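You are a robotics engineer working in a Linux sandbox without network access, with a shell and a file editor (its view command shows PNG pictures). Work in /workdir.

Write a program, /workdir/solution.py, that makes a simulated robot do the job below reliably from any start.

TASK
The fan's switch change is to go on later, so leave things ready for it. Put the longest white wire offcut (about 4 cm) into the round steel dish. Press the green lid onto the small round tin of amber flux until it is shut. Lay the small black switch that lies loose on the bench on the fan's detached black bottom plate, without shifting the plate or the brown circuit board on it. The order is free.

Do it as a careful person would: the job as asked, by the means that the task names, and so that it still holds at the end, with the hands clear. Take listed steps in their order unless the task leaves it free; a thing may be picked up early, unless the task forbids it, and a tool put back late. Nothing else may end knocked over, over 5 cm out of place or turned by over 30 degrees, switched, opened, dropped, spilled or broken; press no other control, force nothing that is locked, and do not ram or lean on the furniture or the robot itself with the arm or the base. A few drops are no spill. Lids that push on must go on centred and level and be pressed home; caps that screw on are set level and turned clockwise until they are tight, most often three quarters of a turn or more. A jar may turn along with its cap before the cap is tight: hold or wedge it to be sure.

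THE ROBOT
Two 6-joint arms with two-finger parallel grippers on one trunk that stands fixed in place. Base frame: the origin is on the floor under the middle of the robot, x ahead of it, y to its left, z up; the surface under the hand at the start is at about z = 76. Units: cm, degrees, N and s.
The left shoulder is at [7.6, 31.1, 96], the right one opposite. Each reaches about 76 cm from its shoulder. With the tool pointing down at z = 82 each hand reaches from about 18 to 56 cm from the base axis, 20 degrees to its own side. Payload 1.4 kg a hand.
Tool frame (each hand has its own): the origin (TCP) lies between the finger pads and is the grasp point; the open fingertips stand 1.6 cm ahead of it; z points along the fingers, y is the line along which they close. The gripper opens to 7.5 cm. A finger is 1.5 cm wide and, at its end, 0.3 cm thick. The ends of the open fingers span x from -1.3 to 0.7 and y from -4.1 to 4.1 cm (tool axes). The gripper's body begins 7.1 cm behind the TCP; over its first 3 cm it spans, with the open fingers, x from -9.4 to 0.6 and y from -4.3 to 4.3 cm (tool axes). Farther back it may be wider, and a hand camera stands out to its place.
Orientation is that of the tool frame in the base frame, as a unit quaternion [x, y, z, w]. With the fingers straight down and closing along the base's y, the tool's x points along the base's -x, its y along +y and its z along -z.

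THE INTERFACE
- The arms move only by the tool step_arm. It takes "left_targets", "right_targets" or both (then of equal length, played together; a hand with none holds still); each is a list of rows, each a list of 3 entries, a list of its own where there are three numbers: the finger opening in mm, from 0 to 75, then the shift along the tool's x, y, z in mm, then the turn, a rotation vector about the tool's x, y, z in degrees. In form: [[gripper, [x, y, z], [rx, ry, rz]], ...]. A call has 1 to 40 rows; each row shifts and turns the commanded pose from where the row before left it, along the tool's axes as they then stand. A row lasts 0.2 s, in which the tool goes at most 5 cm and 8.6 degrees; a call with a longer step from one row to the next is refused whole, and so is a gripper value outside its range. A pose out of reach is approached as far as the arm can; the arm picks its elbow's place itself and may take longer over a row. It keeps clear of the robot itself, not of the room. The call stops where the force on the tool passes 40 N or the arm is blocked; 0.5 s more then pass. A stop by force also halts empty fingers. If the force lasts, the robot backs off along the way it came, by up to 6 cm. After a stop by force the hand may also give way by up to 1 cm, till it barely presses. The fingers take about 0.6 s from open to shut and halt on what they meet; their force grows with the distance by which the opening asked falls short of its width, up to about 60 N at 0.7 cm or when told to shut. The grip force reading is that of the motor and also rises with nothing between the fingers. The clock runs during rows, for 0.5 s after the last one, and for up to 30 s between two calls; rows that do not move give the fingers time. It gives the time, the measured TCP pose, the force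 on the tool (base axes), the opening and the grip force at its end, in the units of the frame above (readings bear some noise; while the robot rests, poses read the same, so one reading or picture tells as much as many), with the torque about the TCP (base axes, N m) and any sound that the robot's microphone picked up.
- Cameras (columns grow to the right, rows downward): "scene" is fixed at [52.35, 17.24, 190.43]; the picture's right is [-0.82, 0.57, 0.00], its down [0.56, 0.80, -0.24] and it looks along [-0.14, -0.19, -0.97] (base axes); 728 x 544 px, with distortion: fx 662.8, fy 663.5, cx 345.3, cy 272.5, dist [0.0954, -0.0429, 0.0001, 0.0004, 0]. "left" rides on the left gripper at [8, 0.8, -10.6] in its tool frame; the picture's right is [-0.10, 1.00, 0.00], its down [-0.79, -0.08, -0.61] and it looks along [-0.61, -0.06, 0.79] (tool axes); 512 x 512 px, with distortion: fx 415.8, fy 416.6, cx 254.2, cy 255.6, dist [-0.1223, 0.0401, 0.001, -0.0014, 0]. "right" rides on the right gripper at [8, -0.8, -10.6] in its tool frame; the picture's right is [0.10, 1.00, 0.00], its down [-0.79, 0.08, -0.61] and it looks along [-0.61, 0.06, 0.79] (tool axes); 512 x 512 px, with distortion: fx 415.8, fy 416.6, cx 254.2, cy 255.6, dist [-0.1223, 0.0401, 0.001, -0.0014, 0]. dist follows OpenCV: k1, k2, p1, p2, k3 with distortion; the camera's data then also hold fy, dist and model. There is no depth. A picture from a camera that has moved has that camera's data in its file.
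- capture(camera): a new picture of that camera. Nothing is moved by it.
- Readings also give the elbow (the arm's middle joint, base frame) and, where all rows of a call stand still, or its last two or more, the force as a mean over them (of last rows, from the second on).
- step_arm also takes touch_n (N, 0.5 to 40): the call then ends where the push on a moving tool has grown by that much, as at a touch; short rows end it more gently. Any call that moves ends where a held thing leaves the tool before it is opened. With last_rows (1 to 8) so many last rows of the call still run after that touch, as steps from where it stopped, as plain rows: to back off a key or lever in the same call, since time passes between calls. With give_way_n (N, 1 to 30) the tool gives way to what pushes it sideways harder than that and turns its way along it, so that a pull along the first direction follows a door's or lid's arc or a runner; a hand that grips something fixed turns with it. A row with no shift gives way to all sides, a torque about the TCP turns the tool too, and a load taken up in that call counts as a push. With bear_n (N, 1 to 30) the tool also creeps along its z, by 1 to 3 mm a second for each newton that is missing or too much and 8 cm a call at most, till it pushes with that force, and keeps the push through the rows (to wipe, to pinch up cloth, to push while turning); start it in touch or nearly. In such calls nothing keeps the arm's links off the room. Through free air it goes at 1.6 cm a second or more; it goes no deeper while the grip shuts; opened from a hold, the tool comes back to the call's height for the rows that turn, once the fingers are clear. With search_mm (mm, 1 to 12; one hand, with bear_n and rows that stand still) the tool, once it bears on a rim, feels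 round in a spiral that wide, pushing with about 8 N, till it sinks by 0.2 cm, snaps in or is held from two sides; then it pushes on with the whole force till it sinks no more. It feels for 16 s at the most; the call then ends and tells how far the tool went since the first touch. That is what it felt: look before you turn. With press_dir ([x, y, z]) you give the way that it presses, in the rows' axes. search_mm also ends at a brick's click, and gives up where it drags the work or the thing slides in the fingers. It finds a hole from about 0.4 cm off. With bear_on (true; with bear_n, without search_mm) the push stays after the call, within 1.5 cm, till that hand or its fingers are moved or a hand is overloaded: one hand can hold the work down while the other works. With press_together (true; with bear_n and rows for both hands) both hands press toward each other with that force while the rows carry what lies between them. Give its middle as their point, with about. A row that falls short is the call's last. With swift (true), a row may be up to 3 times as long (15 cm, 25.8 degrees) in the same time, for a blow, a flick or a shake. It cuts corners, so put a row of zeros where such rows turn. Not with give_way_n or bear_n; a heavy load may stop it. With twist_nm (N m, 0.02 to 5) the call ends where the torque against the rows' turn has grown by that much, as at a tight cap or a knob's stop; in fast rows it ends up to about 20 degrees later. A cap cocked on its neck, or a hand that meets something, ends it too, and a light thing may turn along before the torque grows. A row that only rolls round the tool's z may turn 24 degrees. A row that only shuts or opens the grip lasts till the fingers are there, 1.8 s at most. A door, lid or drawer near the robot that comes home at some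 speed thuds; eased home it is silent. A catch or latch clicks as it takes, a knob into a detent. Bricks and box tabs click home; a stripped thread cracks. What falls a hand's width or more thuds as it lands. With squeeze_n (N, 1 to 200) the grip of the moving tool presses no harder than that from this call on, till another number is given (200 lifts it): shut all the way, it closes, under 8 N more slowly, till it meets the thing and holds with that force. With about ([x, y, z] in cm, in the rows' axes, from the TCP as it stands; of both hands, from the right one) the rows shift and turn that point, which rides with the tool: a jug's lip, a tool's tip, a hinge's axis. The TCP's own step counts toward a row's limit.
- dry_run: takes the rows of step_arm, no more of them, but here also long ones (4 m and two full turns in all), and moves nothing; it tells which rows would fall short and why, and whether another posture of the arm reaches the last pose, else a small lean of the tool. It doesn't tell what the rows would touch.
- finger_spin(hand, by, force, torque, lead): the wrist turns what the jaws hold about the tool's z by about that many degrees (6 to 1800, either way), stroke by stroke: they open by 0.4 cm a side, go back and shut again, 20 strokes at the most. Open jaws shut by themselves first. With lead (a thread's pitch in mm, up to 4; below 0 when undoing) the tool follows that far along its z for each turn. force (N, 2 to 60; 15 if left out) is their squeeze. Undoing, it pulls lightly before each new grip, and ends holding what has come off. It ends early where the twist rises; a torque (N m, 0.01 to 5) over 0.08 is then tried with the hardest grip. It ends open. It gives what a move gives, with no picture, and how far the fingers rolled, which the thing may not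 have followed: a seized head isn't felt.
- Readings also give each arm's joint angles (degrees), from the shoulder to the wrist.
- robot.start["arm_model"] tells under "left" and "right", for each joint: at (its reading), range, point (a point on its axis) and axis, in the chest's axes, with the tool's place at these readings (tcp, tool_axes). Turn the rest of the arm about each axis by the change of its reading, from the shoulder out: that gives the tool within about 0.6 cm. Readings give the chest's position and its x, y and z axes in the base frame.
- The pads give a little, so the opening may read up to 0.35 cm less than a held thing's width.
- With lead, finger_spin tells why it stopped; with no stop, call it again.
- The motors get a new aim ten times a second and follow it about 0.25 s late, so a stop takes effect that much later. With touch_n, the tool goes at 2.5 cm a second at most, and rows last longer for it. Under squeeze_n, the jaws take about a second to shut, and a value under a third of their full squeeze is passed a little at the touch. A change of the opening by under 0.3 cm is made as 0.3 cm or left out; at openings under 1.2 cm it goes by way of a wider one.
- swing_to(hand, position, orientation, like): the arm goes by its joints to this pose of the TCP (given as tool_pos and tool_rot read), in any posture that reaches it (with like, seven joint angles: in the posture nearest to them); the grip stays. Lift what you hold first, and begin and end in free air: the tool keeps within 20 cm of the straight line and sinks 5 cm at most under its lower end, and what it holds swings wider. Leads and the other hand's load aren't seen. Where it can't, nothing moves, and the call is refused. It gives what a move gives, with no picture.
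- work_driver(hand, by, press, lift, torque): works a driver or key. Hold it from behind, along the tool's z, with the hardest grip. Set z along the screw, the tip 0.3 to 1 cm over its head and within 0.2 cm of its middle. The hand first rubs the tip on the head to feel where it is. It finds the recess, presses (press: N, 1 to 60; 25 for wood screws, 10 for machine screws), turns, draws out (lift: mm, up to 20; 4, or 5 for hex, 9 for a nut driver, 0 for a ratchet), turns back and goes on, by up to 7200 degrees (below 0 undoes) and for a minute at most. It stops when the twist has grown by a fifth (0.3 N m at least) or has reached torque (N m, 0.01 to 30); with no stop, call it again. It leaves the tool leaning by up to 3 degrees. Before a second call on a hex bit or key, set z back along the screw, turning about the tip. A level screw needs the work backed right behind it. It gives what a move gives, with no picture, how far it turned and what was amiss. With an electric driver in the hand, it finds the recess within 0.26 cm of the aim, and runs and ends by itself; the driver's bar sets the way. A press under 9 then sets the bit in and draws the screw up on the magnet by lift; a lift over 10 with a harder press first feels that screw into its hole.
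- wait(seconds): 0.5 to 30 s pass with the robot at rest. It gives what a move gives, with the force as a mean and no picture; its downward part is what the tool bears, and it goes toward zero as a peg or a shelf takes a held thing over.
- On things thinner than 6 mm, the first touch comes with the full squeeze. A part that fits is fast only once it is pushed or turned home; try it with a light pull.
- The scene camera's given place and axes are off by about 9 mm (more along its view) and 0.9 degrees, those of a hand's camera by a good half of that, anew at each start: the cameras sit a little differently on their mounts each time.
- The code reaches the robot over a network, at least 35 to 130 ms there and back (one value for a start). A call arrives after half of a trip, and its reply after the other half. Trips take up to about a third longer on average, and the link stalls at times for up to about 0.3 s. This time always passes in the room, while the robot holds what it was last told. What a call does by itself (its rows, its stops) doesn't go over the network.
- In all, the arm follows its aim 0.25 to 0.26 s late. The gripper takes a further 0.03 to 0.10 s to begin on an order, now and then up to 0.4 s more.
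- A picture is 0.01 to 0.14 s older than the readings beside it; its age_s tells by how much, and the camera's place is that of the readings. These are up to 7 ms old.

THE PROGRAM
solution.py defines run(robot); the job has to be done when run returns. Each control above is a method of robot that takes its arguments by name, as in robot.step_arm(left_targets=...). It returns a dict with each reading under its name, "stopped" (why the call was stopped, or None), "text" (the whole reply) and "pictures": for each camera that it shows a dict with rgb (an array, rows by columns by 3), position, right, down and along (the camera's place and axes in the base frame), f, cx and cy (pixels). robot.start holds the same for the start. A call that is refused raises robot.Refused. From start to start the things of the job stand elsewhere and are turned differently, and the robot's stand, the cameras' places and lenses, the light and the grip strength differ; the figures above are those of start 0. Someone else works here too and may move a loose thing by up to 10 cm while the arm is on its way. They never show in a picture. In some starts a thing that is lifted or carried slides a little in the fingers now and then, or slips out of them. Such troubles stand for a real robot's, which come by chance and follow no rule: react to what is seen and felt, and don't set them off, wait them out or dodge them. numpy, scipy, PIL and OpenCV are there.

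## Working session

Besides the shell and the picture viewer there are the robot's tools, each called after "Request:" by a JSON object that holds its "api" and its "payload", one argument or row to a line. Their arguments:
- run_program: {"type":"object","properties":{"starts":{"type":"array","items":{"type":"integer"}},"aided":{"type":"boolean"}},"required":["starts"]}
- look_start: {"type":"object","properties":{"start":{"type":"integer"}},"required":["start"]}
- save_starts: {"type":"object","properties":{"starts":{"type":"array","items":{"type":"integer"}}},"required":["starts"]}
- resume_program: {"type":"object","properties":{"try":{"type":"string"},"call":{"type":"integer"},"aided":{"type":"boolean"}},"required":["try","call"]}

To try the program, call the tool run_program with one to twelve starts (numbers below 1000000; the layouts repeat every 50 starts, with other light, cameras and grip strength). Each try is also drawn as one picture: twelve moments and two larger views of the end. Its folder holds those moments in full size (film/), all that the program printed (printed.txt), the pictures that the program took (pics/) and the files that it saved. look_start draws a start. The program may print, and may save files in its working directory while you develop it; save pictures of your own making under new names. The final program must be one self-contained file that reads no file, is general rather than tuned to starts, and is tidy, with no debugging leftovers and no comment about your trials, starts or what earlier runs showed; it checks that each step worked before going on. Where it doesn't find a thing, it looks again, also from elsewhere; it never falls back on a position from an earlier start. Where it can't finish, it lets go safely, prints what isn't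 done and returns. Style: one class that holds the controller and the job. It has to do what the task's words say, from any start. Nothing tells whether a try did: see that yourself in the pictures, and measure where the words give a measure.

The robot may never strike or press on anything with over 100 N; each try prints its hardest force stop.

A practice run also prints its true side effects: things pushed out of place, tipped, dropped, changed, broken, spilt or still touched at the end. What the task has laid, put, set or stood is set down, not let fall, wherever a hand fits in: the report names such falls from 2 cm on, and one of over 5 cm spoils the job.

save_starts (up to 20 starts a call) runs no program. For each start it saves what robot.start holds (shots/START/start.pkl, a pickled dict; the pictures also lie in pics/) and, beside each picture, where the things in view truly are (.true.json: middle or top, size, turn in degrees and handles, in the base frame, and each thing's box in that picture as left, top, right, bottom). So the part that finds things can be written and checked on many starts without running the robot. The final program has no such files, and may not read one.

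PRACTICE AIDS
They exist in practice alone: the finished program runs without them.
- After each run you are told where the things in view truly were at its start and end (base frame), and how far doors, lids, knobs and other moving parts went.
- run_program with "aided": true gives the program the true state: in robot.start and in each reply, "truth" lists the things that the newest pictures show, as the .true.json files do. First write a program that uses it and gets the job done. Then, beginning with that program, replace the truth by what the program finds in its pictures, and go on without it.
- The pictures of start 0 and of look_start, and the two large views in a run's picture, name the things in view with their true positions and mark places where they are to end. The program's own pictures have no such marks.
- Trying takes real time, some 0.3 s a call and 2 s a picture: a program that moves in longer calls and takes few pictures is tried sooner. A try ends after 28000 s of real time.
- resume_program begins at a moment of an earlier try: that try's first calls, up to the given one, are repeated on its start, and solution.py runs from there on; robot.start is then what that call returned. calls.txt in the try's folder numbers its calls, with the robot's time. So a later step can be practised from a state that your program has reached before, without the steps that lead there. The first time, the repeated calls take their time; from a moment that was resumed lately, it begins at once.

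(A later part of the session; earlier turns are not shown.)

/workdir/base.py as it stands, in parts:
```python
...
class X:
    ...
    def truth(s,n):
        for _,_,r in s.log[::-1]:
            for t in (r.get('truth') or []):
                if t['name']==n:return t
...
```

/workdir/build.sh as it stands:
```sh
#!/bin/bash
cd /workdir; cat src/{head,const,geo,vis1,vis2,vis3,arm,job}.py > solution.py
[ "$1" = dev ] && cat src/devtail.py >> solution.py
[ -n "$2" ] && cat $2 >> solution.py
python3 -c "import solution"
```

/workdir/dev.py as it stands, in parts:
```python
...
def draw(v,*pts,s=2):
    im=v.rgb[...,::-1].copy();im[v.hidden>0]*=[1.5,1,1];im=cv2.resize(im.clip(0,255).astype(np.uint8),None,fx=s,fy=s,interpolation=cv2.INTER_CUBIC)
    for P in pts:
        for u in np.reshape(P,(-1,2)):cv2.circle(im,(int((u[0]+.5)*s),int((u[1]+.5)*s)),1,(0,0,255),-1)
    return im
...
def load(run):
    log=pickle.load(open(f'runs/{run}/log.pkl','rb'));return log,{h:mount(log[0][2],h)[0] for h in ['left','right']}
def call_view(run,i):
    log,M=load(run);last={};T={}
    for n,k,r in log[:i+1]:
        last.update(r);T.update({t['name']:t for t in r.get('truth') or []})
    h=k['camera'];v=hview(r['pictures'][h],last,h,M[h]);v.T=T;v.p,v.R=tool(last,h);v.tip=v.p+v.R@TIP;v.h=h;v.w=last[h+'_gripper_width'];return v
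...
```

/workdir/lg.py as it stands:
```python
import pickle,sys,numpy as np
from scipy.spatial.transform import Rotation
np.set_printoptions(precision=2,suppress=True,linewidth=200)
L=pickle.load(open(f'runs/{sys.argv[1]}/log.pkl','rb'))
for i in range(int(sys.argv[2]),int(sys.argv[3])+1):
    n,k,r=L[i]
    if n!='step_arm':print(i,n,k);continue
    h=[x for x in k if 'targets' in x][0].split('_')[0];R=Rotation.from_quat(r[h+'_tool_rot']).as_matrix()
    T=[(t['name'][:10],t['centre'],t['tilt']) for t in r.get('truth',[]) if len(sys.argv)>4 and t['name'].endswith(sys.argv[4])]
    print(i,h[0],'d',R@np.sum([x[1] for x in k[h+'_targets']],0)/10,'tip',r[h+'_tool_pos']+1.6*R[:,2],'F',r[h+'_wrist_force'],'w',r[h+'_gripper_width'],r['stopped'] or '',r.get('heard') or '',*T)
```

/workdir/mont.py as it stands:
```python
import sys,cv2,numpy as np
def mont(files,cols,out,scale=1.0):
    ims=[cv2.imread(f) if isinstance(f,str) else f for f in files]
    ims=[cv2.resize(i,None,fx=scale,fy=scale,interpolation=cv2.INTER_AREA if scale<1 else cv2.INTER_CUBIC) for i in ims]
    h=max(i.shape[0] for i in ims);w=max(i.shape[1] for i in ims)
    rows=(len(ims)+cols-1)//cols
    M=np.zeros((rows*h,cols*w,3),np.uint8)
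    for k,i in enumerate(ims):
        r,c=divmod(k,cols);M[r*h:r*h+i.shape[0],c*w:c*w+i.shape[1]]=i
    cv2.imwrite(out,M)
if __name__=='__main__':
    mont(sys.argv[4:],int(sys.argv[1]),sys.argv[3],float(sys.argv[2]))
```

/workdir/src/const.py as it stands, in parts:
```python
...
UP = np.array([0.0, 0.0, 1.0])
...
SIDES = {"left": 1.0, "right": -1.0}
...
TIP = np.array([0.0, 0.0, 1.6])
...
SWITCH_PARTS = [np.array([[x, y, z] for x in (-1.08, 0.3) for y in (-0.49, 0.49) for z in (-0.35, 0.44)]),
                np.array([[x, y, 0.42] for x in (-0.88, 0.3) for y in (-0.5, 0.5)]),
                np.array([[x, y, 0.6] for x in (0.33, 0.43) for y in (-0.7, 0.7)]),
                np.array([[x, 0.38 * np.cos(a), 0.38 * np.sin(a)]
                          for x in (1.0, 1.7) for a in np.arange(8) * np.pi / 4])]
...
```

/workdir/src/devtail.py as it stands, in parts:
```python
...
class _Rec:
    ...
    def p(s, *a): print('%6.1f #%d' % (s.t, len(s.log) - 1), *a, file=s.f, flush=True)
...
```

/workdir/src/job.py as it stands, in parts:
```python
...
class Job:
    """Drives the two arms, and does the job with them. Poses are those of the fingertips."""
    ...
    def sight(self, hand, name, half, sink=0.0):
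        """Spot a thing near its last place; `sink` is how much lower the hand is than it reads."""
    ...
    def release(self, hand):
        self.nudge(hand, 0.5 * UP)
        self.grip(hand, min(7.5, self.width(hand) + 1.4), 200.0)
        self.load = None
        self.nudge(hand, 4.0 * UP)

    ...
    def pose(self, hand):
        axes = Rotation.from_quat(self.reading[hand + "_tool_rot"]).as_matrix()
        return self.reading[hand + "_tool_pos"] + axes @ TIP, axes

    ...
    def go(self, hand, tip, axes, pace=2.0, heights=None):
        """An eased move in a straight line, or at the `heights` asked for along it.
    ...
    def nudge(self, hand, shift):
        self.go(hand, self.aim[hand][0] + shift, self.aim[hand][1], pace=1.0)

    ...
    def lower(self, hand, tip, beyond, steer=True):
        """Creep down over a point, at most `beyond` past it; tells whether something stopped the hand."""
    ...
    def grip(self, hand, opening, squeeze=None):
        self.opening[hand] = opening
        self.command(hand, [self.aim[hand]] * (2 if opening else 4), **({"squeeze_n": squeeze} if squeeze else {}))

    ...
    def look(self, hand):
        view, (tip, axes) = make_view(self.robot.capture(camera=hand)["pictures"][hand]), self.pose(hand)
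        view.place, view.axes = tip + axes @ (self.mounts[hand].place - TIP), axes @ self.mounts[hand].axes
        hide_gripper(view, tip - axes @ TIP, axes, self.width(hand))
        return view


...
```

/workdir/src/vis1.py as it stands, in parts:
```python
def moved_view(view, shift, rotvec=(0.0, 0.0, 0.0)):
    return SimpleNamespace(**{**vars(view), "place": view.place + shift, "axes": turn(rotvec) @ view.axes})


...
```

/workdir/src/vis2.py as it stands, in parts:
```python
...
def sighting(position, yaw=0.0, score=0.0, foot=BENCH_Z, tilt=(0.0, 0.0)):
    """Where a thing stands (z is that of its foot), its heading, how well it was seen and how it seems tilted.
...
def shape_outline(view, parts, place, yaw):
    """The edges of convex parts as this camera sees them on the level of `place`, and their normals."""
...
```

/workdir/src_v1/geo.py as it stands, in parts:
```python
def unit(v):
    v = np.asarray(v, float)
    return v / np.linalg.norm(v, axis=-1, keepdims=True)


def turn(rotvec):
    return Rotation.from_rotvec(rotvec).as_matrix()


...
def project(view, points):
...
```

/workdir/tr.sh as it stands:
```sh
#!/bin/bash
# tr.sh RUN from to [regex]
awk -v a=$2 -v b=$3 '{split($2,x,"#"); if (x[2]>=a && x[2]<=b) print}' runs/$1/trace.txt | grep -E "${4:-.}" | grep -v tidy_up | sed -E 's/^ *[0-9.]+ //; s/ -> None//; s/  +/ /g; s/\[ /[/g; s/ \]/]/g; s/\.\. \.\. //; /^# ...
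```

```bash
cd /workdir && ./tr.sh 010_start10 105 420 "XX|lid|tin|lower|release" 230 | grep -v survey
```

```text
#105 sight left lid 6.00 -> [27.98 2.22 75.96] y0 s1.00 t[3.82 -0.22] tip [28.7 4.43 85.62] lag 0.62 w 7.50 F 2.1 TRUE [27.5, 1.6, 76.4] y-122.0 t0
#105 choose left lid [27.98 2.22 75.96] -> <-52,-0,0>
#107 sight left lid 2.50 -> [28.01 2.1 76.06] y0 s1.00 t[3.55 -0.45] tip [27.78 2.45 84.25] lag 0.29 w 7.50 F -0.5 TRUE [27.5, 1.6, 76.4] y-122.0 t0
#109 sight left lid 2.50 -> [27.92 1.95 76.15] y0 s1.00 t[3.07 -0.62] tip [27.78 2.22 80.3] lag 0.44 w 7.50 F 0.6 TRUE [27.5, 1.6, 76.4] y-122.0 t0
#111 sight left lid 2.50 -> [27.9 1.89 76.16] y0 s1.00 t[2.64 -0.55] tip [28.06 1.71 78.47] lag 0.62 w 7.50 F 1.8 TRUE [27.5, 1.6, 76.4] y-122.0 t0
#122 lower left [27.9 1.89 76.16] 1.50 -> True tip [27.86 1.9 76.39] lag 1.29 w 7.48 F 6.7
#123 sight left lid 2.50 0.20 -> [27.85 1.86 75.95] y0 s0.99 t[2.44 -0.28] tip [27.86 1.9 76.39] lag 1.29 w 7.48 F 6.7 TRUE [27.5, 1.6, 76.4] y-122.0 t0
#127 pick left lid .. tip [27.58 2.13 78.83] lag -0.60 w 5.86 F -3.0
#129 sight left tin 5.00 -> [32.1 19.39 76.04] y0 s0.59 t[2.5 0.32] tip [33.28 18.86 81.85] lag -0.45 w 5.86 F -2.5 TRUE [32.0, 18.8, 76.9] y-90.0 t0
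#132 lid_over_rim left [32.1 19.39 77.84] [0.04 0.01 0.] -> [32.21 19.41 81.41 0.03 0.03] [32.13 19.38 77.77] tip [32.1 19.46 81.85] lag -0.08 w 5.86 F -0.4 TRUE lid-tin [-0.1 0.2 5.2] t1 askew 1.2
#135 lid_over_rim left [32.13 19.38 77.77] [0.04 0.01 0.] -> [32.2 19.36 80.51 0.03 -0.] [32.13 19.29 77.71] tip [32.09 19.41 80.93] lag 0.41 w 5.86 F 1.4 TRUE lid-tin [-0.1 0.2 4.3] t0 askew 1.6
#138 lid_over_rim left [32.13 19.29 77.71] [0.04 0.01 0.] -> [32.11 19.33 79.22 0.04 -0.02] [32.05 19.21 77.83] tip [32.01 19.38 79.63] lag 0.37 w 5.86 F 1.4 TRUE lid-tin [-0.1 0.2 3.] t0 askew 2.1
#147 lower left [31.97 19.2 78.25] 1.80 -> True tip [31.98 19.19 77.93] lag 0.92 w 5.86 F 5.3 TRUE lid-tin [-0.1 0.1 1.3] t0
#150 release left tip [31.51 19.38 81.17] lag -0.34 w 7.27 F -2.4 TRUE lid-tin [-0.2 0.1 1.2] t11
#150 seat_lid left tip [31.51 19.38 81.17] lag -0.34 w 7.27 F -2.4
#151 sight left lid 2.50 -> [31.95 19.33 77.56] y0 s1.00 t[-5.8 -6.36] tip [31.51 19.38 81.17] lag -0.34 w 7.27 F -2.4 TRUE [31.8, 18.9, 78.1] y-92.0 t11
#162 lower left [32.23 19.23 78.35] 1.50 -> True tip [32.32 19.2 78.65] lag 1.10 w 0.00 F 7.5 TRUE lid-tin [-0.2 0.1 1.3] t1
#174 XX press_lid Setback("the lid didn't snap home")
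#177 choose left lid [32.4 21.4 85.] -> <-18,-0,0>
#180 sight left lid 6.00 -> [31.87 19.56 77.36] y0 s1.00 t[-6.92 -5.51] tip [32.5 21.36 85.42] lag 0.42 w 7.50 F 2.6 TRUE [31.7, 19.0, 78.1] y-93.0 t11
#180 choose left lid [31.87 19.56 77.36] -> <-22,-0,0>
#182 sight left lid 2.50 -> [31.91 19.58 77.49] y0 s1.00 t[-3.44 -4.67] tip [31.65 19.64 85.43] lag 0.07 w 7.50 F -0.6 TRUE [31.7, 19.0, 78.1] y-93.0 t11
#184 sight left lid 2.50 -> [32.04 19.4 77.38] y0 s1.00 t[-4.91 -6.08] tip [31.82 19.47 81.32] lag 0.03 w 7.50 F -0.8 TRUE [31.7, 19.0, 78.1] y-93.0 t11
#186 sight left lid 2.50 -> [32.01 19.3 77.32] y0 s1.00 t[-5.58 -8.] tip [32.03 19.25 79.48] lag 0.40 w 7.50 F 1.8 TRUE [31.7, 19.0, 78.1] y-93.0 t11
#194 lower left [32.01 19.3 77.32] 0.00 -> False tip [32.1 19.28 77.41] lag 0.33 w 7.50 F 1.4 TRUE lid-tin [-0.3 0.2 1.2] t11
#195 sight left lid 2.50 0.00 -> [31.99 19.18 77.35] y0 s1.00 t[-5.07 -8.98] tip [32.1 19.28 77.41] lag 0.33 w 7.50 F 1.4 TRUE [31.7, 19.0, 78.1] y-93.0 t11
#198 pick left lid .. tip [31.65 19.38 79.99] lag -0.42 w 5.86 F -2.1
#210 lower left [34. 0. 76.] 1.50 -> True tip [33.95 -0.06 76.43] lag 1.28 w 5.86 F 5.4
#213 release left tip [33.39 0.18 79.09] lag -0.56 w 7.25 F -3.0
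#215 relay left lid .. tip [24.89 47.73 98.5] lag 0.10 w 7.25 F -0.6
#215 XX shut_tin Setback('the lid sat askew on the tin')
#216 choose left lid [34.8 2.8 85.] -> <-43,-0,0>
#219 sight left lid 6.00 -> [34.16 0.31 75.83] y0 s1.00 t[2.65 -0.5] tip [34.82 2.73 85.66] lag 0.66 w 7.25 F 1.3 TRUE [33.8, -0.2, 76.4] y-115.0 t0
#219 choose left lid [34.16 0.31 75.83] -> <-47,-0,0>
#221 sight left lid 2.50 -> [34.18 0.25 75.98] y0 s1.00 t[2.46 -0.92] tip [34.01 0.52 84.19] lag 0.36 w 7.25 F -0.1 TRUE [33.8, -0.2, 76.4] y-115.0 t0
#223 sight left lid 2.50 -> [34.15 0.07 76.06] y0 s1.00 t[2.15 -0.95] tip [34.21 0.12 80.44] lag 0.66 w 7.25 F 2.1 TRUE [33.8, -0.2, 76.4] y-115.0 t0
#225 sight left lid 2.50 -> [34.1 -0.04 76.07] y0 s1.00 t[1.61 -1.17] tip [34.18 -0.05 78.36] lag 0.60 w 7.25 F 1.5 TRUE [33.8, -0.2, 76.4] y-115.0 t0
#236 lower left [34.1 -0.04 76.07] 1.50 -> True tip [34.14 -0.04 76.38] lag 1.37 w 7.25 F 4.9
#237 sight left lid 2.50 0.22 -> [34.12 -0.03 75.87] y0 s1.00 t[1.61 -0.96] tip [34.14 -0.04 76.38] lag 1.37 w 7.25 F 4.9 TRUE [33.8, -0.2, 76.4] y-115.0 t0
#241 pick left lid .. tip [33.71 0.19 78.78] lag -0.64 w 5.86 F -1.6
#243 sight left tin 5.00 -> [32.13 19.42 75.99] y0 s0.68 t[2.64 0.19] tip [33.82 18.57 82.12] lag -0.18 w 5.86 F 0.7 TRUE [32.0, 18.8, 76.9] y-90.0 t0
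#246 lid_over_rim left [32.13 19.42 77.79] [0.05 0. 0.] -> [32.17 19.31 81.49 0.05 0.02] [32.14 19.4 77.76] tip [32.15 19.33 81.86] lag -0.02 w 5.86 F -0.1 TRUE lid-tin [-0.1 0.1 5.3] t1 askew 1.4
#249 lid_over_rim left [32.14 19.4 77.76] [0.05 0. 0.] -> [32.15 19.44 80.36 0.05 -0.] [32.12 19.37 77.74] tip [32.14 19.46 80.73] lag 0.38 w 5.86 F 1.0 TRUE lid-tin [-0.1 0.3 4.2] t1 askew 0.6
#252 XX lid_over_rim Setback("the tin isn't under the lid")
#267 lower left [34.1 -0.07 76.42] 1.50 -> True tip [34.3 -0.34 76.36] lag 1.33 w 5.86 F 4.4
#270 release left tip [34.01 0.35 78.77] lag -0.76 w 7.25 F -2.5
#273 choose left lid [35.2 2.6 85.] -> <-43,10,0>
#276 sight left lid 6.00 -> [34.42 -0.04 75.63] y0 s1.00 t[1.48 -1.27] tip [35.17 2.65 85.52] lag 0.52 w 7.25 F 1.3 TRUE [34.0, -0.5, 76.4] y-115.0 t0
#276 choose left lid [34.42 -0.04 75.63] -> <-47,-0,0>
#278 sight left lid 2.50 -> [34.36 -0.04 75.99] y0 s1.00 t[2.07 -0.59] tip [34.33 0.12 83.91] lag 0.28 w 7.25 F -1.3 TRUE [34.0, -0.5, 76.4] y-115.0 t0
#280 sight left lid 2.50 -> [34.33 -0.21 76.05] y0 s1.00 t[1.9 -0.72] tip [34.4 -0.07 80.32] lag 0.53 w 7.25 F 1.1 TRUE [34.0, -0.5, 76.4] y-115.0 t0
#282 sight left lid 2.50 -> [34.34 -0.39 76.17] y0 s1.00 t[1.17 -1.27] tip [34.28 -0.23 78.04] lag 0.30 w 7.25 F -0.6 TRUE [34.0, -0.5, 76.4] y-115.0 t0
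#292 lower left [34.34 -0.39 76.17] 1.50 -> True tip [34.57 -0.68 76.34] lag 1.10 w 7.25 F 4.7
#293 sight left lid 2.50 0.24 -> [34.23 -0.36 75.86] y0 s1.00 t[1.54 -0.92] tip [34.57 -0.68 76.34] lag 1.10 w 7.25 F 4.7 TRUE [34.0, -0.5, 76.4] y-115.0 t0
#297 pick left lid .. tip [34.14 -0.25 78.51] lag -0.86 w 5.80 F -2.5
#299 sight left tin 5.00 -> [32.12 19.39 75.99] y0 s0.60 t[2.46 0.22] tip [33.67 18.37 82.01] lag -0.29 w 5.80 F -1.4 TRUE [32.0, 18.8, 76.9] y-90.0 t0
#302 lid_over_rim left [32.12 19.39 77.79] [0.04 0. 0.] -> [32.12 19.47 81.57 0.04 0.04] [32.15 19.4 77.76] tip [32.5 19.31 81.92] lag 0.07 w 5.80 F 0.3 TRUE lid-tin [-0.2 0.3 5.3] t1 askew 2.5
#305 lid_over_rim left [32.15 19.4 77.76] [0.04 0. 0.] -> [32.13 19.4 80.33 0.03 0.02] [32.1 19.31 77.73] tip [32.5 19.25 80.68] lag 0.41 w 5.80 F 0.6 TRUE lid-tin [-0.1 0.3 4.1] t1 askew 1.5
#308 XX lid_over_rim Setback("the tin isn't under the lid")
#323 lower left [34.57 -0.66 76.37] 1.50 -> True tip [34.63 -0.93 76.36] lag 1.41 w 5.80 F 5.6
#326 release left tip [34.37 -0.4 78.75] lag -0.70 w 7.20 F -2.1
#329 choose left lid [35.2 2.4 85.] -> <-43,10,0>
#332 sight left lid 6.00 -> [34.5 -0.33 75.65] y0 s1.00 t[1.33 -1.45] tip [35.14 2.4 85.53] lag 0.53 w 7.50 F 1.7 TRUE [34.1, -0.7, 76.4] y-114.0 t0
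#332 choose left lid [34.5 -0.33 75.65] -> <-47,-0,0>
#334 sight left lid 2.50 -> [34.44 -0.28 75.97] y0 s1.00 t[2.13 -1.01] tip [34.37 -0.24 83.94] lag 0.29 w 7.50 F -1.0 TRUE [34.1, -0.7, 76.4] y-114.0 t0
#336 sight left lid 2.50 -> [34.45 -0.47 76.06] y0 s1.00 t[1.49 -1.08] tip [34.34 -0.32 80.28] lag 0.51 w 7.50 F 1.1 TRUE [34.1, -0.7, 76.4] y-114.0 t0
#338 sight left lid 2.50 -> [34.36 -0.56 76.04] y0 s1.00 t[1.14 -1.08] tip [34.38 -0.56 78.3] lag 0.54 w 7.50 F 0.4 TRUE [34.1, -0.7, 76.4] y-114.0 t0
#349 lower left [34.36 -0.56 76.04] 1.50 -> True tip [34.37 -0.59 76.37] lag 1.36 w 7.50 F 5.0
#350 sight left lid 2.50 0.24 -> [34.33 -0.58 75.87] y0 s1.00 t[1.68 -0.86] tip [34.37 -0.59 76.37] lag 1.36 w 7.50 F 5.0 TRUE [34.1, -0.7, 76.4] y-114.0 t0
#354 pick left lid .. tip [33.98 -0.21 78.62] lag -0.78 w 5.84 F -2.5
#356 sight left tin 5.00 -> [32.19 19.42 75.99] y0 s0.65 t[2.62 0.32] tip [33.52 18.49 81.98] lag -0.32 w 5.84 F -0.9 TRUE [32.0, 18.8, 76.9] y-90.0 t0
#358 lid_over_rim left [32.19 19.42 77.79] [0.05 0.01 0.] -> [32.33 19.37 81.46 0.05 0.03] [32.17 19.39 77.75] tip [32.32 19.38 81.85] lag -0.24 w 5.84 F -1.7 TRUE lid-tin [0. 0.2 5.3] t1 askew 2.2
#362 lid_over_rim left [32.17 19.39 77.75] [0.05 0.01 0.] -> [32.19 19.39 80.26 0.04 0.] [32.12 19.31 77.71] tip [32.18 19.41 80.64] lag 0.31 w 5.84 F 1.3 TRUE lid-tin [-0.1 0.3 4.1] t0 askew 0.8
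#364 lid_over_rim left [32.12 19.31 77.71] [0.05 0.01 0.] -> [32.08 19.37 79.37 0.03 -0.] [32.05 19.24 77.79] tip [32.06 19.38 79.77] lag 0.25 w 5.84 F 2.3 TRUE lid-tin [-0.1 0.3 3.2] t0 askew 0.2
#374 lower left [32.02 19.21 78.2] 1.80 -> True tip [32.03 19.18 77.88] lag 0.86 w 5.84 F 6.2 TRUE lid-tin [-0.2 0.2 1.3] t0
#377 release left tip [31.56 19.45 81.1] lag -0.42 w 7.22 F -1.5 TRUE lid-tin [-0.2 0.2 1.2] t11
#377 seat_lid left tip [31.56 19.45 81.1] lag -0.42 w 7.22 F -1.5
#378 sight left lid 2.50 -> [31.98 19.42 77.53] y0 s1.00 t[-5.65 -6.27] tip [31.56 19.45 81.1] lag -0.42 w 7.22 F -1.5 TRUE [31.8, 19.0, 78.1] y-90.0 t11
#388 lower left [32.25 19.31 78.32] 1.50 -> True tip [32.28 19.3 78.63] lag 0.86 w 0.00 F 6.5 TRUE lid-tin [-0.2 0.2 1.3] t2
#399 press_lid left tip [31.73 19.51 80.73] lag -0.54 w 0.00 F -2.2 TRUE lid-tin [0. 0. 0.7] t0
#399 shut_tin 
```

```bash
cd /workdir; grep -l search_mm *.py src_v1/* | head; ls runs/010_start10; head -5 runs/010_start10/calls.txt; sed -n 145,152p runs/010_start10/calls.txt | cut -c1-200
```

```text
calls.txt
film
film.png
log.pkl
pics
printed.txt
solution.py
trace.txt
1 1.6 s step_arm
2 5.0 s step_arm
3 5.0 s capture
4 9.2 s step_arm
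5 10.2 s step_arm
145 141.9 s step_arm
146 142.7 s step_arm
147 143.5 s step_arm
148 144.2 s step_arm
149 145.4 s step_arm
150 146.8 s step_arm
151 146.9 s capture
152 148.0 s step_arm
```

```bash
cd /workdir
cat > res.py <<'E'

def resumed(robot, runname, n):
    log = pickle.load(open(f'/workdir/runs/{runname}/log.pkl', 'rb'))
    R = _Rec(robot); R.start = log[0][2]; J = Job(R)
    for name, k, r in log[1:n + 1]:
        J.reading.update(r)
        for h in SIDES:
            for g, s, w in k.get(h + '_targets', []):
                tip, ax = J.aim[h]; p = tip - ax @ TIP + ax @ np.array(s) / 10; ax = ax @ turn(np.radians(w)); J.aim[h] = p + ax @ TIP, ax; J.opening[h] = g / 10
    J.reading.update({k: v for k, v in robot.start.items() if k.startswith(('left_', 'right_'))})
    return R, J
def lt(R, J, h, tag=''):
    L, T = R.truth.get('flux tin lid'), R.truth.get('flux tin')
    print(tag, 'tip', J.pose(h)[0], 'aim', J.aim[h][0] - J.pose(h)[0], 'F', np.array(J.reading[h + '_wrist_force']), 'l-t', np.subtract(L['centre'], T['centre']), 't', L['tilt'], 'tin', T['centre'], 'SNAP' * J.snapped)
E
cat > ex.py <<'E'
def run(robot):
    R, J = resumed(robot, '010_start10', 138); h = 'left'
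    J.look(h); lt(R, J, h)
    J.lower(h, np.array([31.97, 19.5, 78.25]), 1.8); lt(R, J, h, 'low')
    r = R.step_arm(left_targets=[[0, [0, 0, 0], [0, 0, 0]]] * 3, bear_n=15, search_mm=6); J.reading.update(r)
    print([l for l in r['text'].split('\n') if not l.startswith(('left_', 'right_', 'chest', 'left j'))], r.get('heard')); lt(R, J, h, 'search')
E
cat res.py ex.py > ex_.py; ./build.sh dev ex_.py
```

```text
(no output)
```

Request:
{"api": "resume_program", "payload": {
  "try": "010_start10",
  "call": 138,
  "aided": true
}}

```text
start 10: the program ran to its end; ended at 149 s after 12 calls; force stops 0; side effects: none; picture: runs/011_start10/film.png
truly, at the start (base frame, cm): white wire offcut middle [38.8, 19.1, 76.2], turned 11.0 degrees; screw dish middle [55.0, 27.0, 78.1], turned -90.0 degrees; flux tin lid middle [27.5, 1.6, 76.4], turned -122.0 degrees; flux tin middle [32.0, 18.8, 76.9], turned -90.0 degrees; new power switch middle [36.7, -6.3, 76.7], turned -109.0 degrees; fan bottom plate middle [60.4, -6.4, 78.7], turned -68.0 degrees; new power switch button middle [36.2, -7.8, 76.4], slid to -0.0 (shut 0.0, open 0.3); torch charging plug middle [28.8, -30.1, 79.7], turned -90.0 degrees; torch slider middle [23.1, -30.5, 79.2], slid to 0.0 (shut 0.0, open 0.7); yellow torch middle [24.9, -30.5, 77.5], turned -90.0 degrees; red meter lead middle [50.3, 45.4, 76.3]; soldering iron switch middle [24.9, -38.5, 80.0], turned to -12.0 degrees (shut -12.0, open 12.0); power strip switch middle [34.1, -38.5, 80.0], turned to 12.0 degrees (shut -12.0, open 12.0); worn power switch middle [58.9, -16.4, 80.5], turned -118.0 degrees; red battery connector middle [61.1, -7.2, 80.7], turned -68.0 degrees; black meter lead middle [52.5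, 63.3, 76.3]
truly, at the end (base frame, cm): white wire offcut middle [54.2, 27.5, 77.6], turned -2.0 degrees; screw dish middle [55.0, 27.0, 78.1], turned -90.0 degrees; flux tin lid middle [31.7, 19.2, 78.1], turned -91.0 degrees; flux tin middle [31.8, 18.9, 76.9], turned -89.0 degrees; new power switch middle [56.1, -3.0, 80.7], turned -147.0 degrees; fan bottom plate middle [60.4, -6.4, 78.7], turned -68.0 degrees; soldering iron plug middle [25.3, -45.8, 81.0], turned -90.0 degrees; power strip plug middle [34.3, -45.8, 81.0], turned -90.0 degrees; soldering iron switch middle [24.9, -38.5, 80.0], turned to -12.0 degrees (shut -12.0, open 12.0); power strip switch middle [34.1, -38.5, 80.0], turned to 12.0 degrees (shut -12.0, open 12.0); torch slider middle [23.1, -30.5, 79.2], slid to 0.0 (shut 0.0, open 0.7); torch charging plug middle [28.8, -30.1, 79.7], turned -90.0 degrees; yellow torch middle [24.9, -30.5, 77.5], turned -90.0 degrees; teal cross screwdriver middle [64.3, 21.2, 77.4], turned 38.0 degrees; power strip cord middle [44.5, -38.5, 79.0]; red meter lead middle [50.3, 45.4, 76.3]
truly, parts that move: new power switch button slides from 0 (shut) to 3 (open) mm: -0 at the start, -0 to -0 on the way, -0 at the end; torch slider slides from 0 (shut) to 7 (open) mm: 0 at the start, 0 to 0 on the way, 0 at the end; soldering iron switch turns from -12 (shut) to 12 (open) degrees: -12 at the start, -12 to -12 on the way, -12 at the end; power strip switch turns from -12 (shut) to 12 (open) degrees: 12 at the start, 12 to 12 on the way, 12 at the end
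 tip [32.   19.38 79.65] aim [-0.08  0.07 -0.39] F [-0.1 -0.7  1.4] l-t [-0.1  0.2  3. ] t 0 tin [32.0, 18.8, 76.9] 
low tip [32.04 19.47 77.92] aim [-0.25  0.26 -1.16] F [ 1.5 -1.1  7. ] l-t [-0.1  0.3  1.3] t 0 tin [32.0, 18.8, 76.9] 
['time_s: 149.2', 'the left tool went since the first touch: [-0.24, 0.11, -1.46]', 'stopped in row 3 (left hand): it sank and bears again, or is held from two sides; the commanded pose is now the measured one'] None
search tip [31.75 19.49 76.51] aim [0.05 0.24 0.25] F [ 0.4 -0.3  0.1] l-t [-0.1  0.3  1.2] t 10 tin [31.8, 18.9, 76.9]
```

```bash
cd /workdir
cat > ex.py <<'E'
def run(robot):
    R, J = resumed(robot, '010_start10', 138); h = 'left'
    J.look(h)
    J.lower(h, np.array([31.97, 19.55, 78.25]), 1.8); lt(R, J, h, 'low')
    J.release(h); J.things['lid'] = sighting([32.0, 19.3], foot=77.4)
    lid = J.sight(h, 'lid', 2.5); lt(R, J, h, 'rel'); print(lid.position, np.degrees(lid.tilt))
    low_side = np.cross(lid.tilt - np.radians([2.5, .3, 0]), UP); print(low_side); d = -unit(low_side)
    axes = J.aim[h][1]
    top = lid.position + 0.8 * UP - axes @ [0.3, 0, 0]
    J.nudge(h, 2 * UP); J.grip(h, 0.0, 30); J.go(h, top + 1.2 * UP, axes); J.lower(h, top, 1.5); lt(R, J, h, 'touch')
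    J.nudge(h, -0.5 * UP); lt(R, J, h, 'p')
    for i in range(8):
        J.nudge(h, 0.25 * d); lt(R, J, h, 'drag')
        if J.snapped: break
    for i in range(10):
        if J.snapped: break
        J.nudge(h, -0.5 * UP); lt(R, J, h, 'press')
E
cat res.py ex.py > ex_.py; ./build.sh dev ex_.py
```

```text
(no output)
```

Request:
{"api": "resume_program", "payload": {
  "try": "010_start10",
  "call": 138,
  "aided": true
}}

```text
start 10: the program ran to its end; ended at 173 s after 42 calls; force stops 0; side effects: none; picture: runs/012_start10/film.png
truly, at the start (base frame, cm): white wire offcut middle [38.8, 19.1, 76.2], turned 11.0 degrees; screw dish middle [55.0, 27.0, 78.1], turned -90.0 degrees; flux tin lid middle [27.5, 1.6, 76.4], turned -122.0 degrees; flux tin middle [32.0, 18.8, 76.9], turned -90.0 degrees; new power switch middle [36.7, -6.3, 76.7], turned -109.0 degrees; fan bottom plate middle [60.4, -6.4, 78.7], turned -68.0 degrees; new power switch button middle [36.2, -7.8, 76.4], slid to -0.0 (shut 0.0, open 0.3); torch charging plug middle [28.8, -30.1, 79.7], turned -90.0 degrees; torch slider middle [23.1, -30.5, 79.2], slid to 0.0 (shut 0.0, open 0.7); yellow torch middle [24.9, -30.5, 77.5], turned -90.0 degrees; red meter lead middle [50.3, 45.4, 76.3]; soldering iron switch middle [24.9, -38.5, 80.0], turned to -12.0 degrees (shut -12.0, open 12.0); power strip switch middle [34.1, -38.5, 80.0], turned to 12.0 degrees (shut -12.0, open 12.0); worn power switch middle [58.9, -16.4, 80.5], turned -118.0 degrees; red battery connector middle [61.1, -7.2, 80.7], turned -68.0 degrees; black meter lead middle [52.5, 63.3, 76.3]
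truly, at the end (base frame, cm): white wire offcut middle [54.2, 27.5, 77.6], turned -2.0 degrees; screw dish middle [55.0, 27.0, 78.1], turned -90.0 degrees; flux tin lid middle [32.0, 18.9, 77.6], turned -90.0 degrees; flux tin middle [32.0, 18.9, 76.9], turned -89.0 degrees; new power switch middle [56.1, -3.0, 80.7], turned -147.0 degrees; fan bottom plate middle [60.4, -6.4, 78.7], turned -68.0 degrees; soldering iron plug middle [25.3, -45.8, 81.0], turned -90.0 degrees; power strip plug middle [34.3, -45.8, 81.0], turned -90.0 degrees; soldering iron switch middle [24.9, -38.5, 80.0], turned to -12.0 degrees (shut -12.0, open 12.0); power strip switch middle [34.1, -38.5, 80.0], turned to 12.0 degrees (shut -12.0, open 12.0); torch slider middle [23.1, -30.5, 79.2], slid to 0.0 (shut 0.0, open 0.7); torch charging plug middle [28.8, -30.1, 79.7], turned -90.0 degrees; teal cross screwdriver middle [64.3, 21.2, 77.4], turned 38.0 degrees; yellow torch middle [24.9, -30.5, 77.5], turned -90.0 degrees; power strip cord middle [44.5, -38.5, 79.0]; red meter lead middle [50.3, 45.4, 76.3]
truly, parts that move: new power switch button slides from 0 (shut) to 3 (open) mm: -0 at the start, -0 to -0 on the way, -0 at the end; torch slider slides from 0 (shut) to 7 (open) mm: 0 at the start, 0 to 0 on the way, 0 at the end; soldering iron switch turns from -12 (shut) to 12 (open) degrees: -12 at the start, -12 to -12 on the way, -12 at the end; power strip switch turns from -12 (shut) to 12 (open) degrees: 12 at the start, 12 to 12 on the way, 12 at the end
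low tip [31.99 19.55 77.9 ] aim [-0.12  0.18 -1.14] F [-1.1  0.2  6.8] l-t [-0.1  0.4  1.3] t 0 tin [32.0, 18.8, 76.9] 
rel tip [31.41 19.84 80.9 ] aim [ 0.46 -0.11  0.36] F [ 0.2 -1.3 -1.4] l-t [-0.2  0.4  1.1] t 11 tin [32.0, 18.8, 76.9] 
[32.   19.68 77.5 ] [-7.58 -3.27  0.  ]
[-0.06  0.18  0.  ]
touch tip [32.36 19.5  78.65] aim [-0.19  0.37 -1.17] F [-0.1 -1.7  6.9] l-t [-0.2  0.4  1.1] t 11 tin [32.0, 18.8, 76.9] 
p tip [32.36 19.5  78.62] aim [-0.19  0.37 -1.64] F [ 0.2 -2.4 10.5] l-t [-0.2  0.4  1.1] t 11 tin [32.0, 18.8, 76.9] 
drag tip [32.35 19.46 78.62] aim [-0.1   0.18 -1.64] F [-1.1 -0.7 10.2] l-t [-0.2  0.4  1.1] t 11 tin [32.0, 18.8, 76.9] 
drag tip [32.32 19.34 78.62] aim [ 0.02  0.07 -1.64] F [-3.8  2.  10.1] l-t [-0.2  0.4  1.1] t 10 tin [32.0, 18.8, 76.9] 
drag tip [32.33 19.29 78.63] aim [ 0.09 -0.12 -1.65] F [-3.1  1.7 10.8] l-t [-0.2  0.4  1.1] t 10 tin [32.0, 18.8, 76.9] 
drag tip [32.35 19.24 78.64] aim [ 0.16 -0.31 -1.66] F [-3.6  2.1  8.9] l-t [-0.2  0.3  1.2] t 6 tin [32.0, 18.8, 76.9] 
drag tip [32.37 19.18 78.62] aim [ 0.22 -0.48 -1.64] F [-3.1  2.7 10.5] l-t [-0.1  0.3  1.2] t 4 tin [32.0, 18.8, 76.9] 
drag tip [32.38 19.14 78.66] aim [ 0.29 -0.68 -1.68] F [-2.5  2.4  9.5] l-t [-0.1  0.3  1.3] t 2 tin [32.0, 18.8, 76.9] 
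drag tip [32.4  19.05 78.67] aim [ 0.35 -0.83 -1.68] F [-2.5  3.8 10.2] l-t [-0.1  0.3  1.3] t 1 tin [32.0, 18.8, 76.9] 
drag tip [32.41 19.02 78.67] aim [ 0.43 -1.03 -1.68] F [-3.5  4.4 11.7] l-t [-0.1  0.3  1.3] t 1 tin [32.0, 18.8, 76.9] 
press tip [32.4  19.03 78.65] aim [ 0.44 -1.04 -2.16] F [-3.5  4.  13.4] l-t [-0.1  0.2  1.2] t 3 tin [32.0, 18.8, 76.9] 
press tip [32.4  19.03 78.63] aim [ 0.44 -1.04 -2.64] F [-3.3  4.4 16.7] l-t [-0.1  0.2  1.2] t 5 tin [32.0, 18.8, 76.9] 
press tip [32.38 19.04 78.65] aim [ 0.46 -1.05 -3.16] F [-3.5  3.6 18.9] l-t [-0.1  0.2  1.2] t 7 tin [32.0, 18.8, 76.9] 
press tip [32.37 19.03 78.62] aim [ 0.47 -1.05 -3.63] F [-2.9  3.5 22.9] l-t [-0.1  0.2  1.1] t 9 tin [32.0, 18.8, 76.9] 
press tip [32.37 18.99 78.6 ] aim [ 0.47 -1.01 -4.11] F [-3.7  4.1 25.9] l-t [-0.1  0.2  1.1] t 9 tin [32.0, 18.8, 76.9] 
press tip [32.36 18.96 78.56] aim [ 0.48 -0.98 -4.57] F [-2.6  3.9 29.3] l-t [-0.1  0.1  1.1] t 9 tin [32.0, 18.8, 76.9] 
press tip [32.57 18.81 78.02] aim [ 0.27 -0.82 -4.53] F [-1.1  1.5 29.9] l-t [0.  0.  0.7] t 0 tin [32.0, 18.9, 76.9] SNAP
```

```bash
cd /workdir; rm -f v/*.png; cat > t20.py <<'E'
from dev import *
ims=[]
dip=[p@turn([0,np.radians(16),0]).T for p in SWITCH_PARTS]
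for run,i,pl,yaw,sink in [('010_start5',22,(48.67,-18.46),155,0),('010_start5',34,(48.71,-18.42),155,0),('010_start5',34,(47.7,-18.0),155,.5),('010_start9',36,(45.12,-29.3),30,0)]:
    v=moved_view(call_view(run,i),-sink*UP)
    mid=np.r_[pl,76.6]; P,_=shape_outline(v,dip,mid,yaw); U=project(v,np.c_[P,np.zeros(len(P))]+mid)[::2]
    t=project(v,v.tip-sink*UP); im=draw(v,U,t,s=4)
    ims.append(im[4*110:4*270,4*180:4*340])
cv2.imwrite('v/a.png',np.vstack([np.hstack(ims[:2]),np.hstack(ims[2:])]))
E
python3 t20.py; python3 lg.py 010_start5 23 34 "power switch" | cut -c1-200
```

```text
23 r d [-0.09 -0.12 -0.25] tip [ 48.77 -18.25  78.88] F [-0.5, 0.5, 2.1] w 3.25   ('new power ', [48.0, -18.7, 76.7], 16) ('worn power', [63.9, -16.4, 80.5], 0)
24 r d [-0.05 -0.1  -0.25] tip [ 48.68 -18.35  78.66] F [0.2, 0.7, 2.0] w 3.25   ('new power ', [48.0, -18.7, 76.7], 16) ('worn power', [63.9, -16.4, 80.5], 0)
25 r d [-0.   -0.05 -0.25] tip [ 48.64 -18.39  78.28] F [0.3, -0.3, 2.2] w 3.25   ('new power ', [48.0, -18.7, 76.7], 16) ('worn power', [63.9, -16.4, 80.5], 0)
26 r d [ 0.02 -0.03 -0.25] tip [ 48.7  -18.49  77.98] F [0.2, 1.2, 1.4] w 3.25   ('new power ', [48.0, -18.7, 76.7], 16) ('worn power', [63.9, -16.4, 80.5], 0)
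27 r d [-0.01  0.02 -0.25] tip [ 48.69 -18.45  77.7 ] F [-0.3, -0.6, 2.1] w 3.25   ('new power ', [48.0, -18.7, 76.7], 16) ('worn power', [63.9, -16.4, 80.5], 0)
28 r d [-0.01 -0.   -0.25] tip [ 48.68 -18.47  77.55] F [-2.3, -0.9, 2.6] w 3.25   ('new power ', [48.0, -18.7, 76.7], 16) ('worn power', [63.9, -16.4, 80.5], 0)
29 r d [-0.    0.01 -0.25] tip [ 48.66 -18.5   77.28] F [0.1, 0.4, 3.0] w 3.25   ('new power ', [48.0, -18.7, 76.7], 16) ('worn power', [63.9, -16.4, 80.5], 0)
30 r d [ 0.01  0.02 -0.25] tip [ 48.65 -18.51  76.96] F [-0.5, 0.2, 2.1] w 3.25   ('new power ', [48.0, -18.7, 76.7], 16) ('worn power', [63.9, -16.4, 80.5], 0)
31 r d [ 0.01  0.03 -0.25] tip [ 48.65 -18.5   76.94] F [-0.2, -0.7, 2.8] w 3.25   ('new power ', [48.0, -18.7, 76.7], 16) ('worn power', [63.9, -16.4, 80.5], 0)
32 r d [ 0.01  0.02 -0.25] tip [ 48.64 -18.48  76.91] F [-1.7, 0.2, 5.6] w 3.25   ('new power ', [48.0, -18.7, 76.7], 16) ('worn power', [63.9, -16.4, 80.5], 0)
33 r d [ 0.02  0.01 -0.25] tip [ 48.64 -18.45  76.9 ] F [-1.1, 0.9, 6.8] w 3.25   ('new power ', [48.0, -18.7, 76.7], 16) ('worn power', [63.9, -16.4, 80.5], 0)
34 capture {'camera': 'right'}
```

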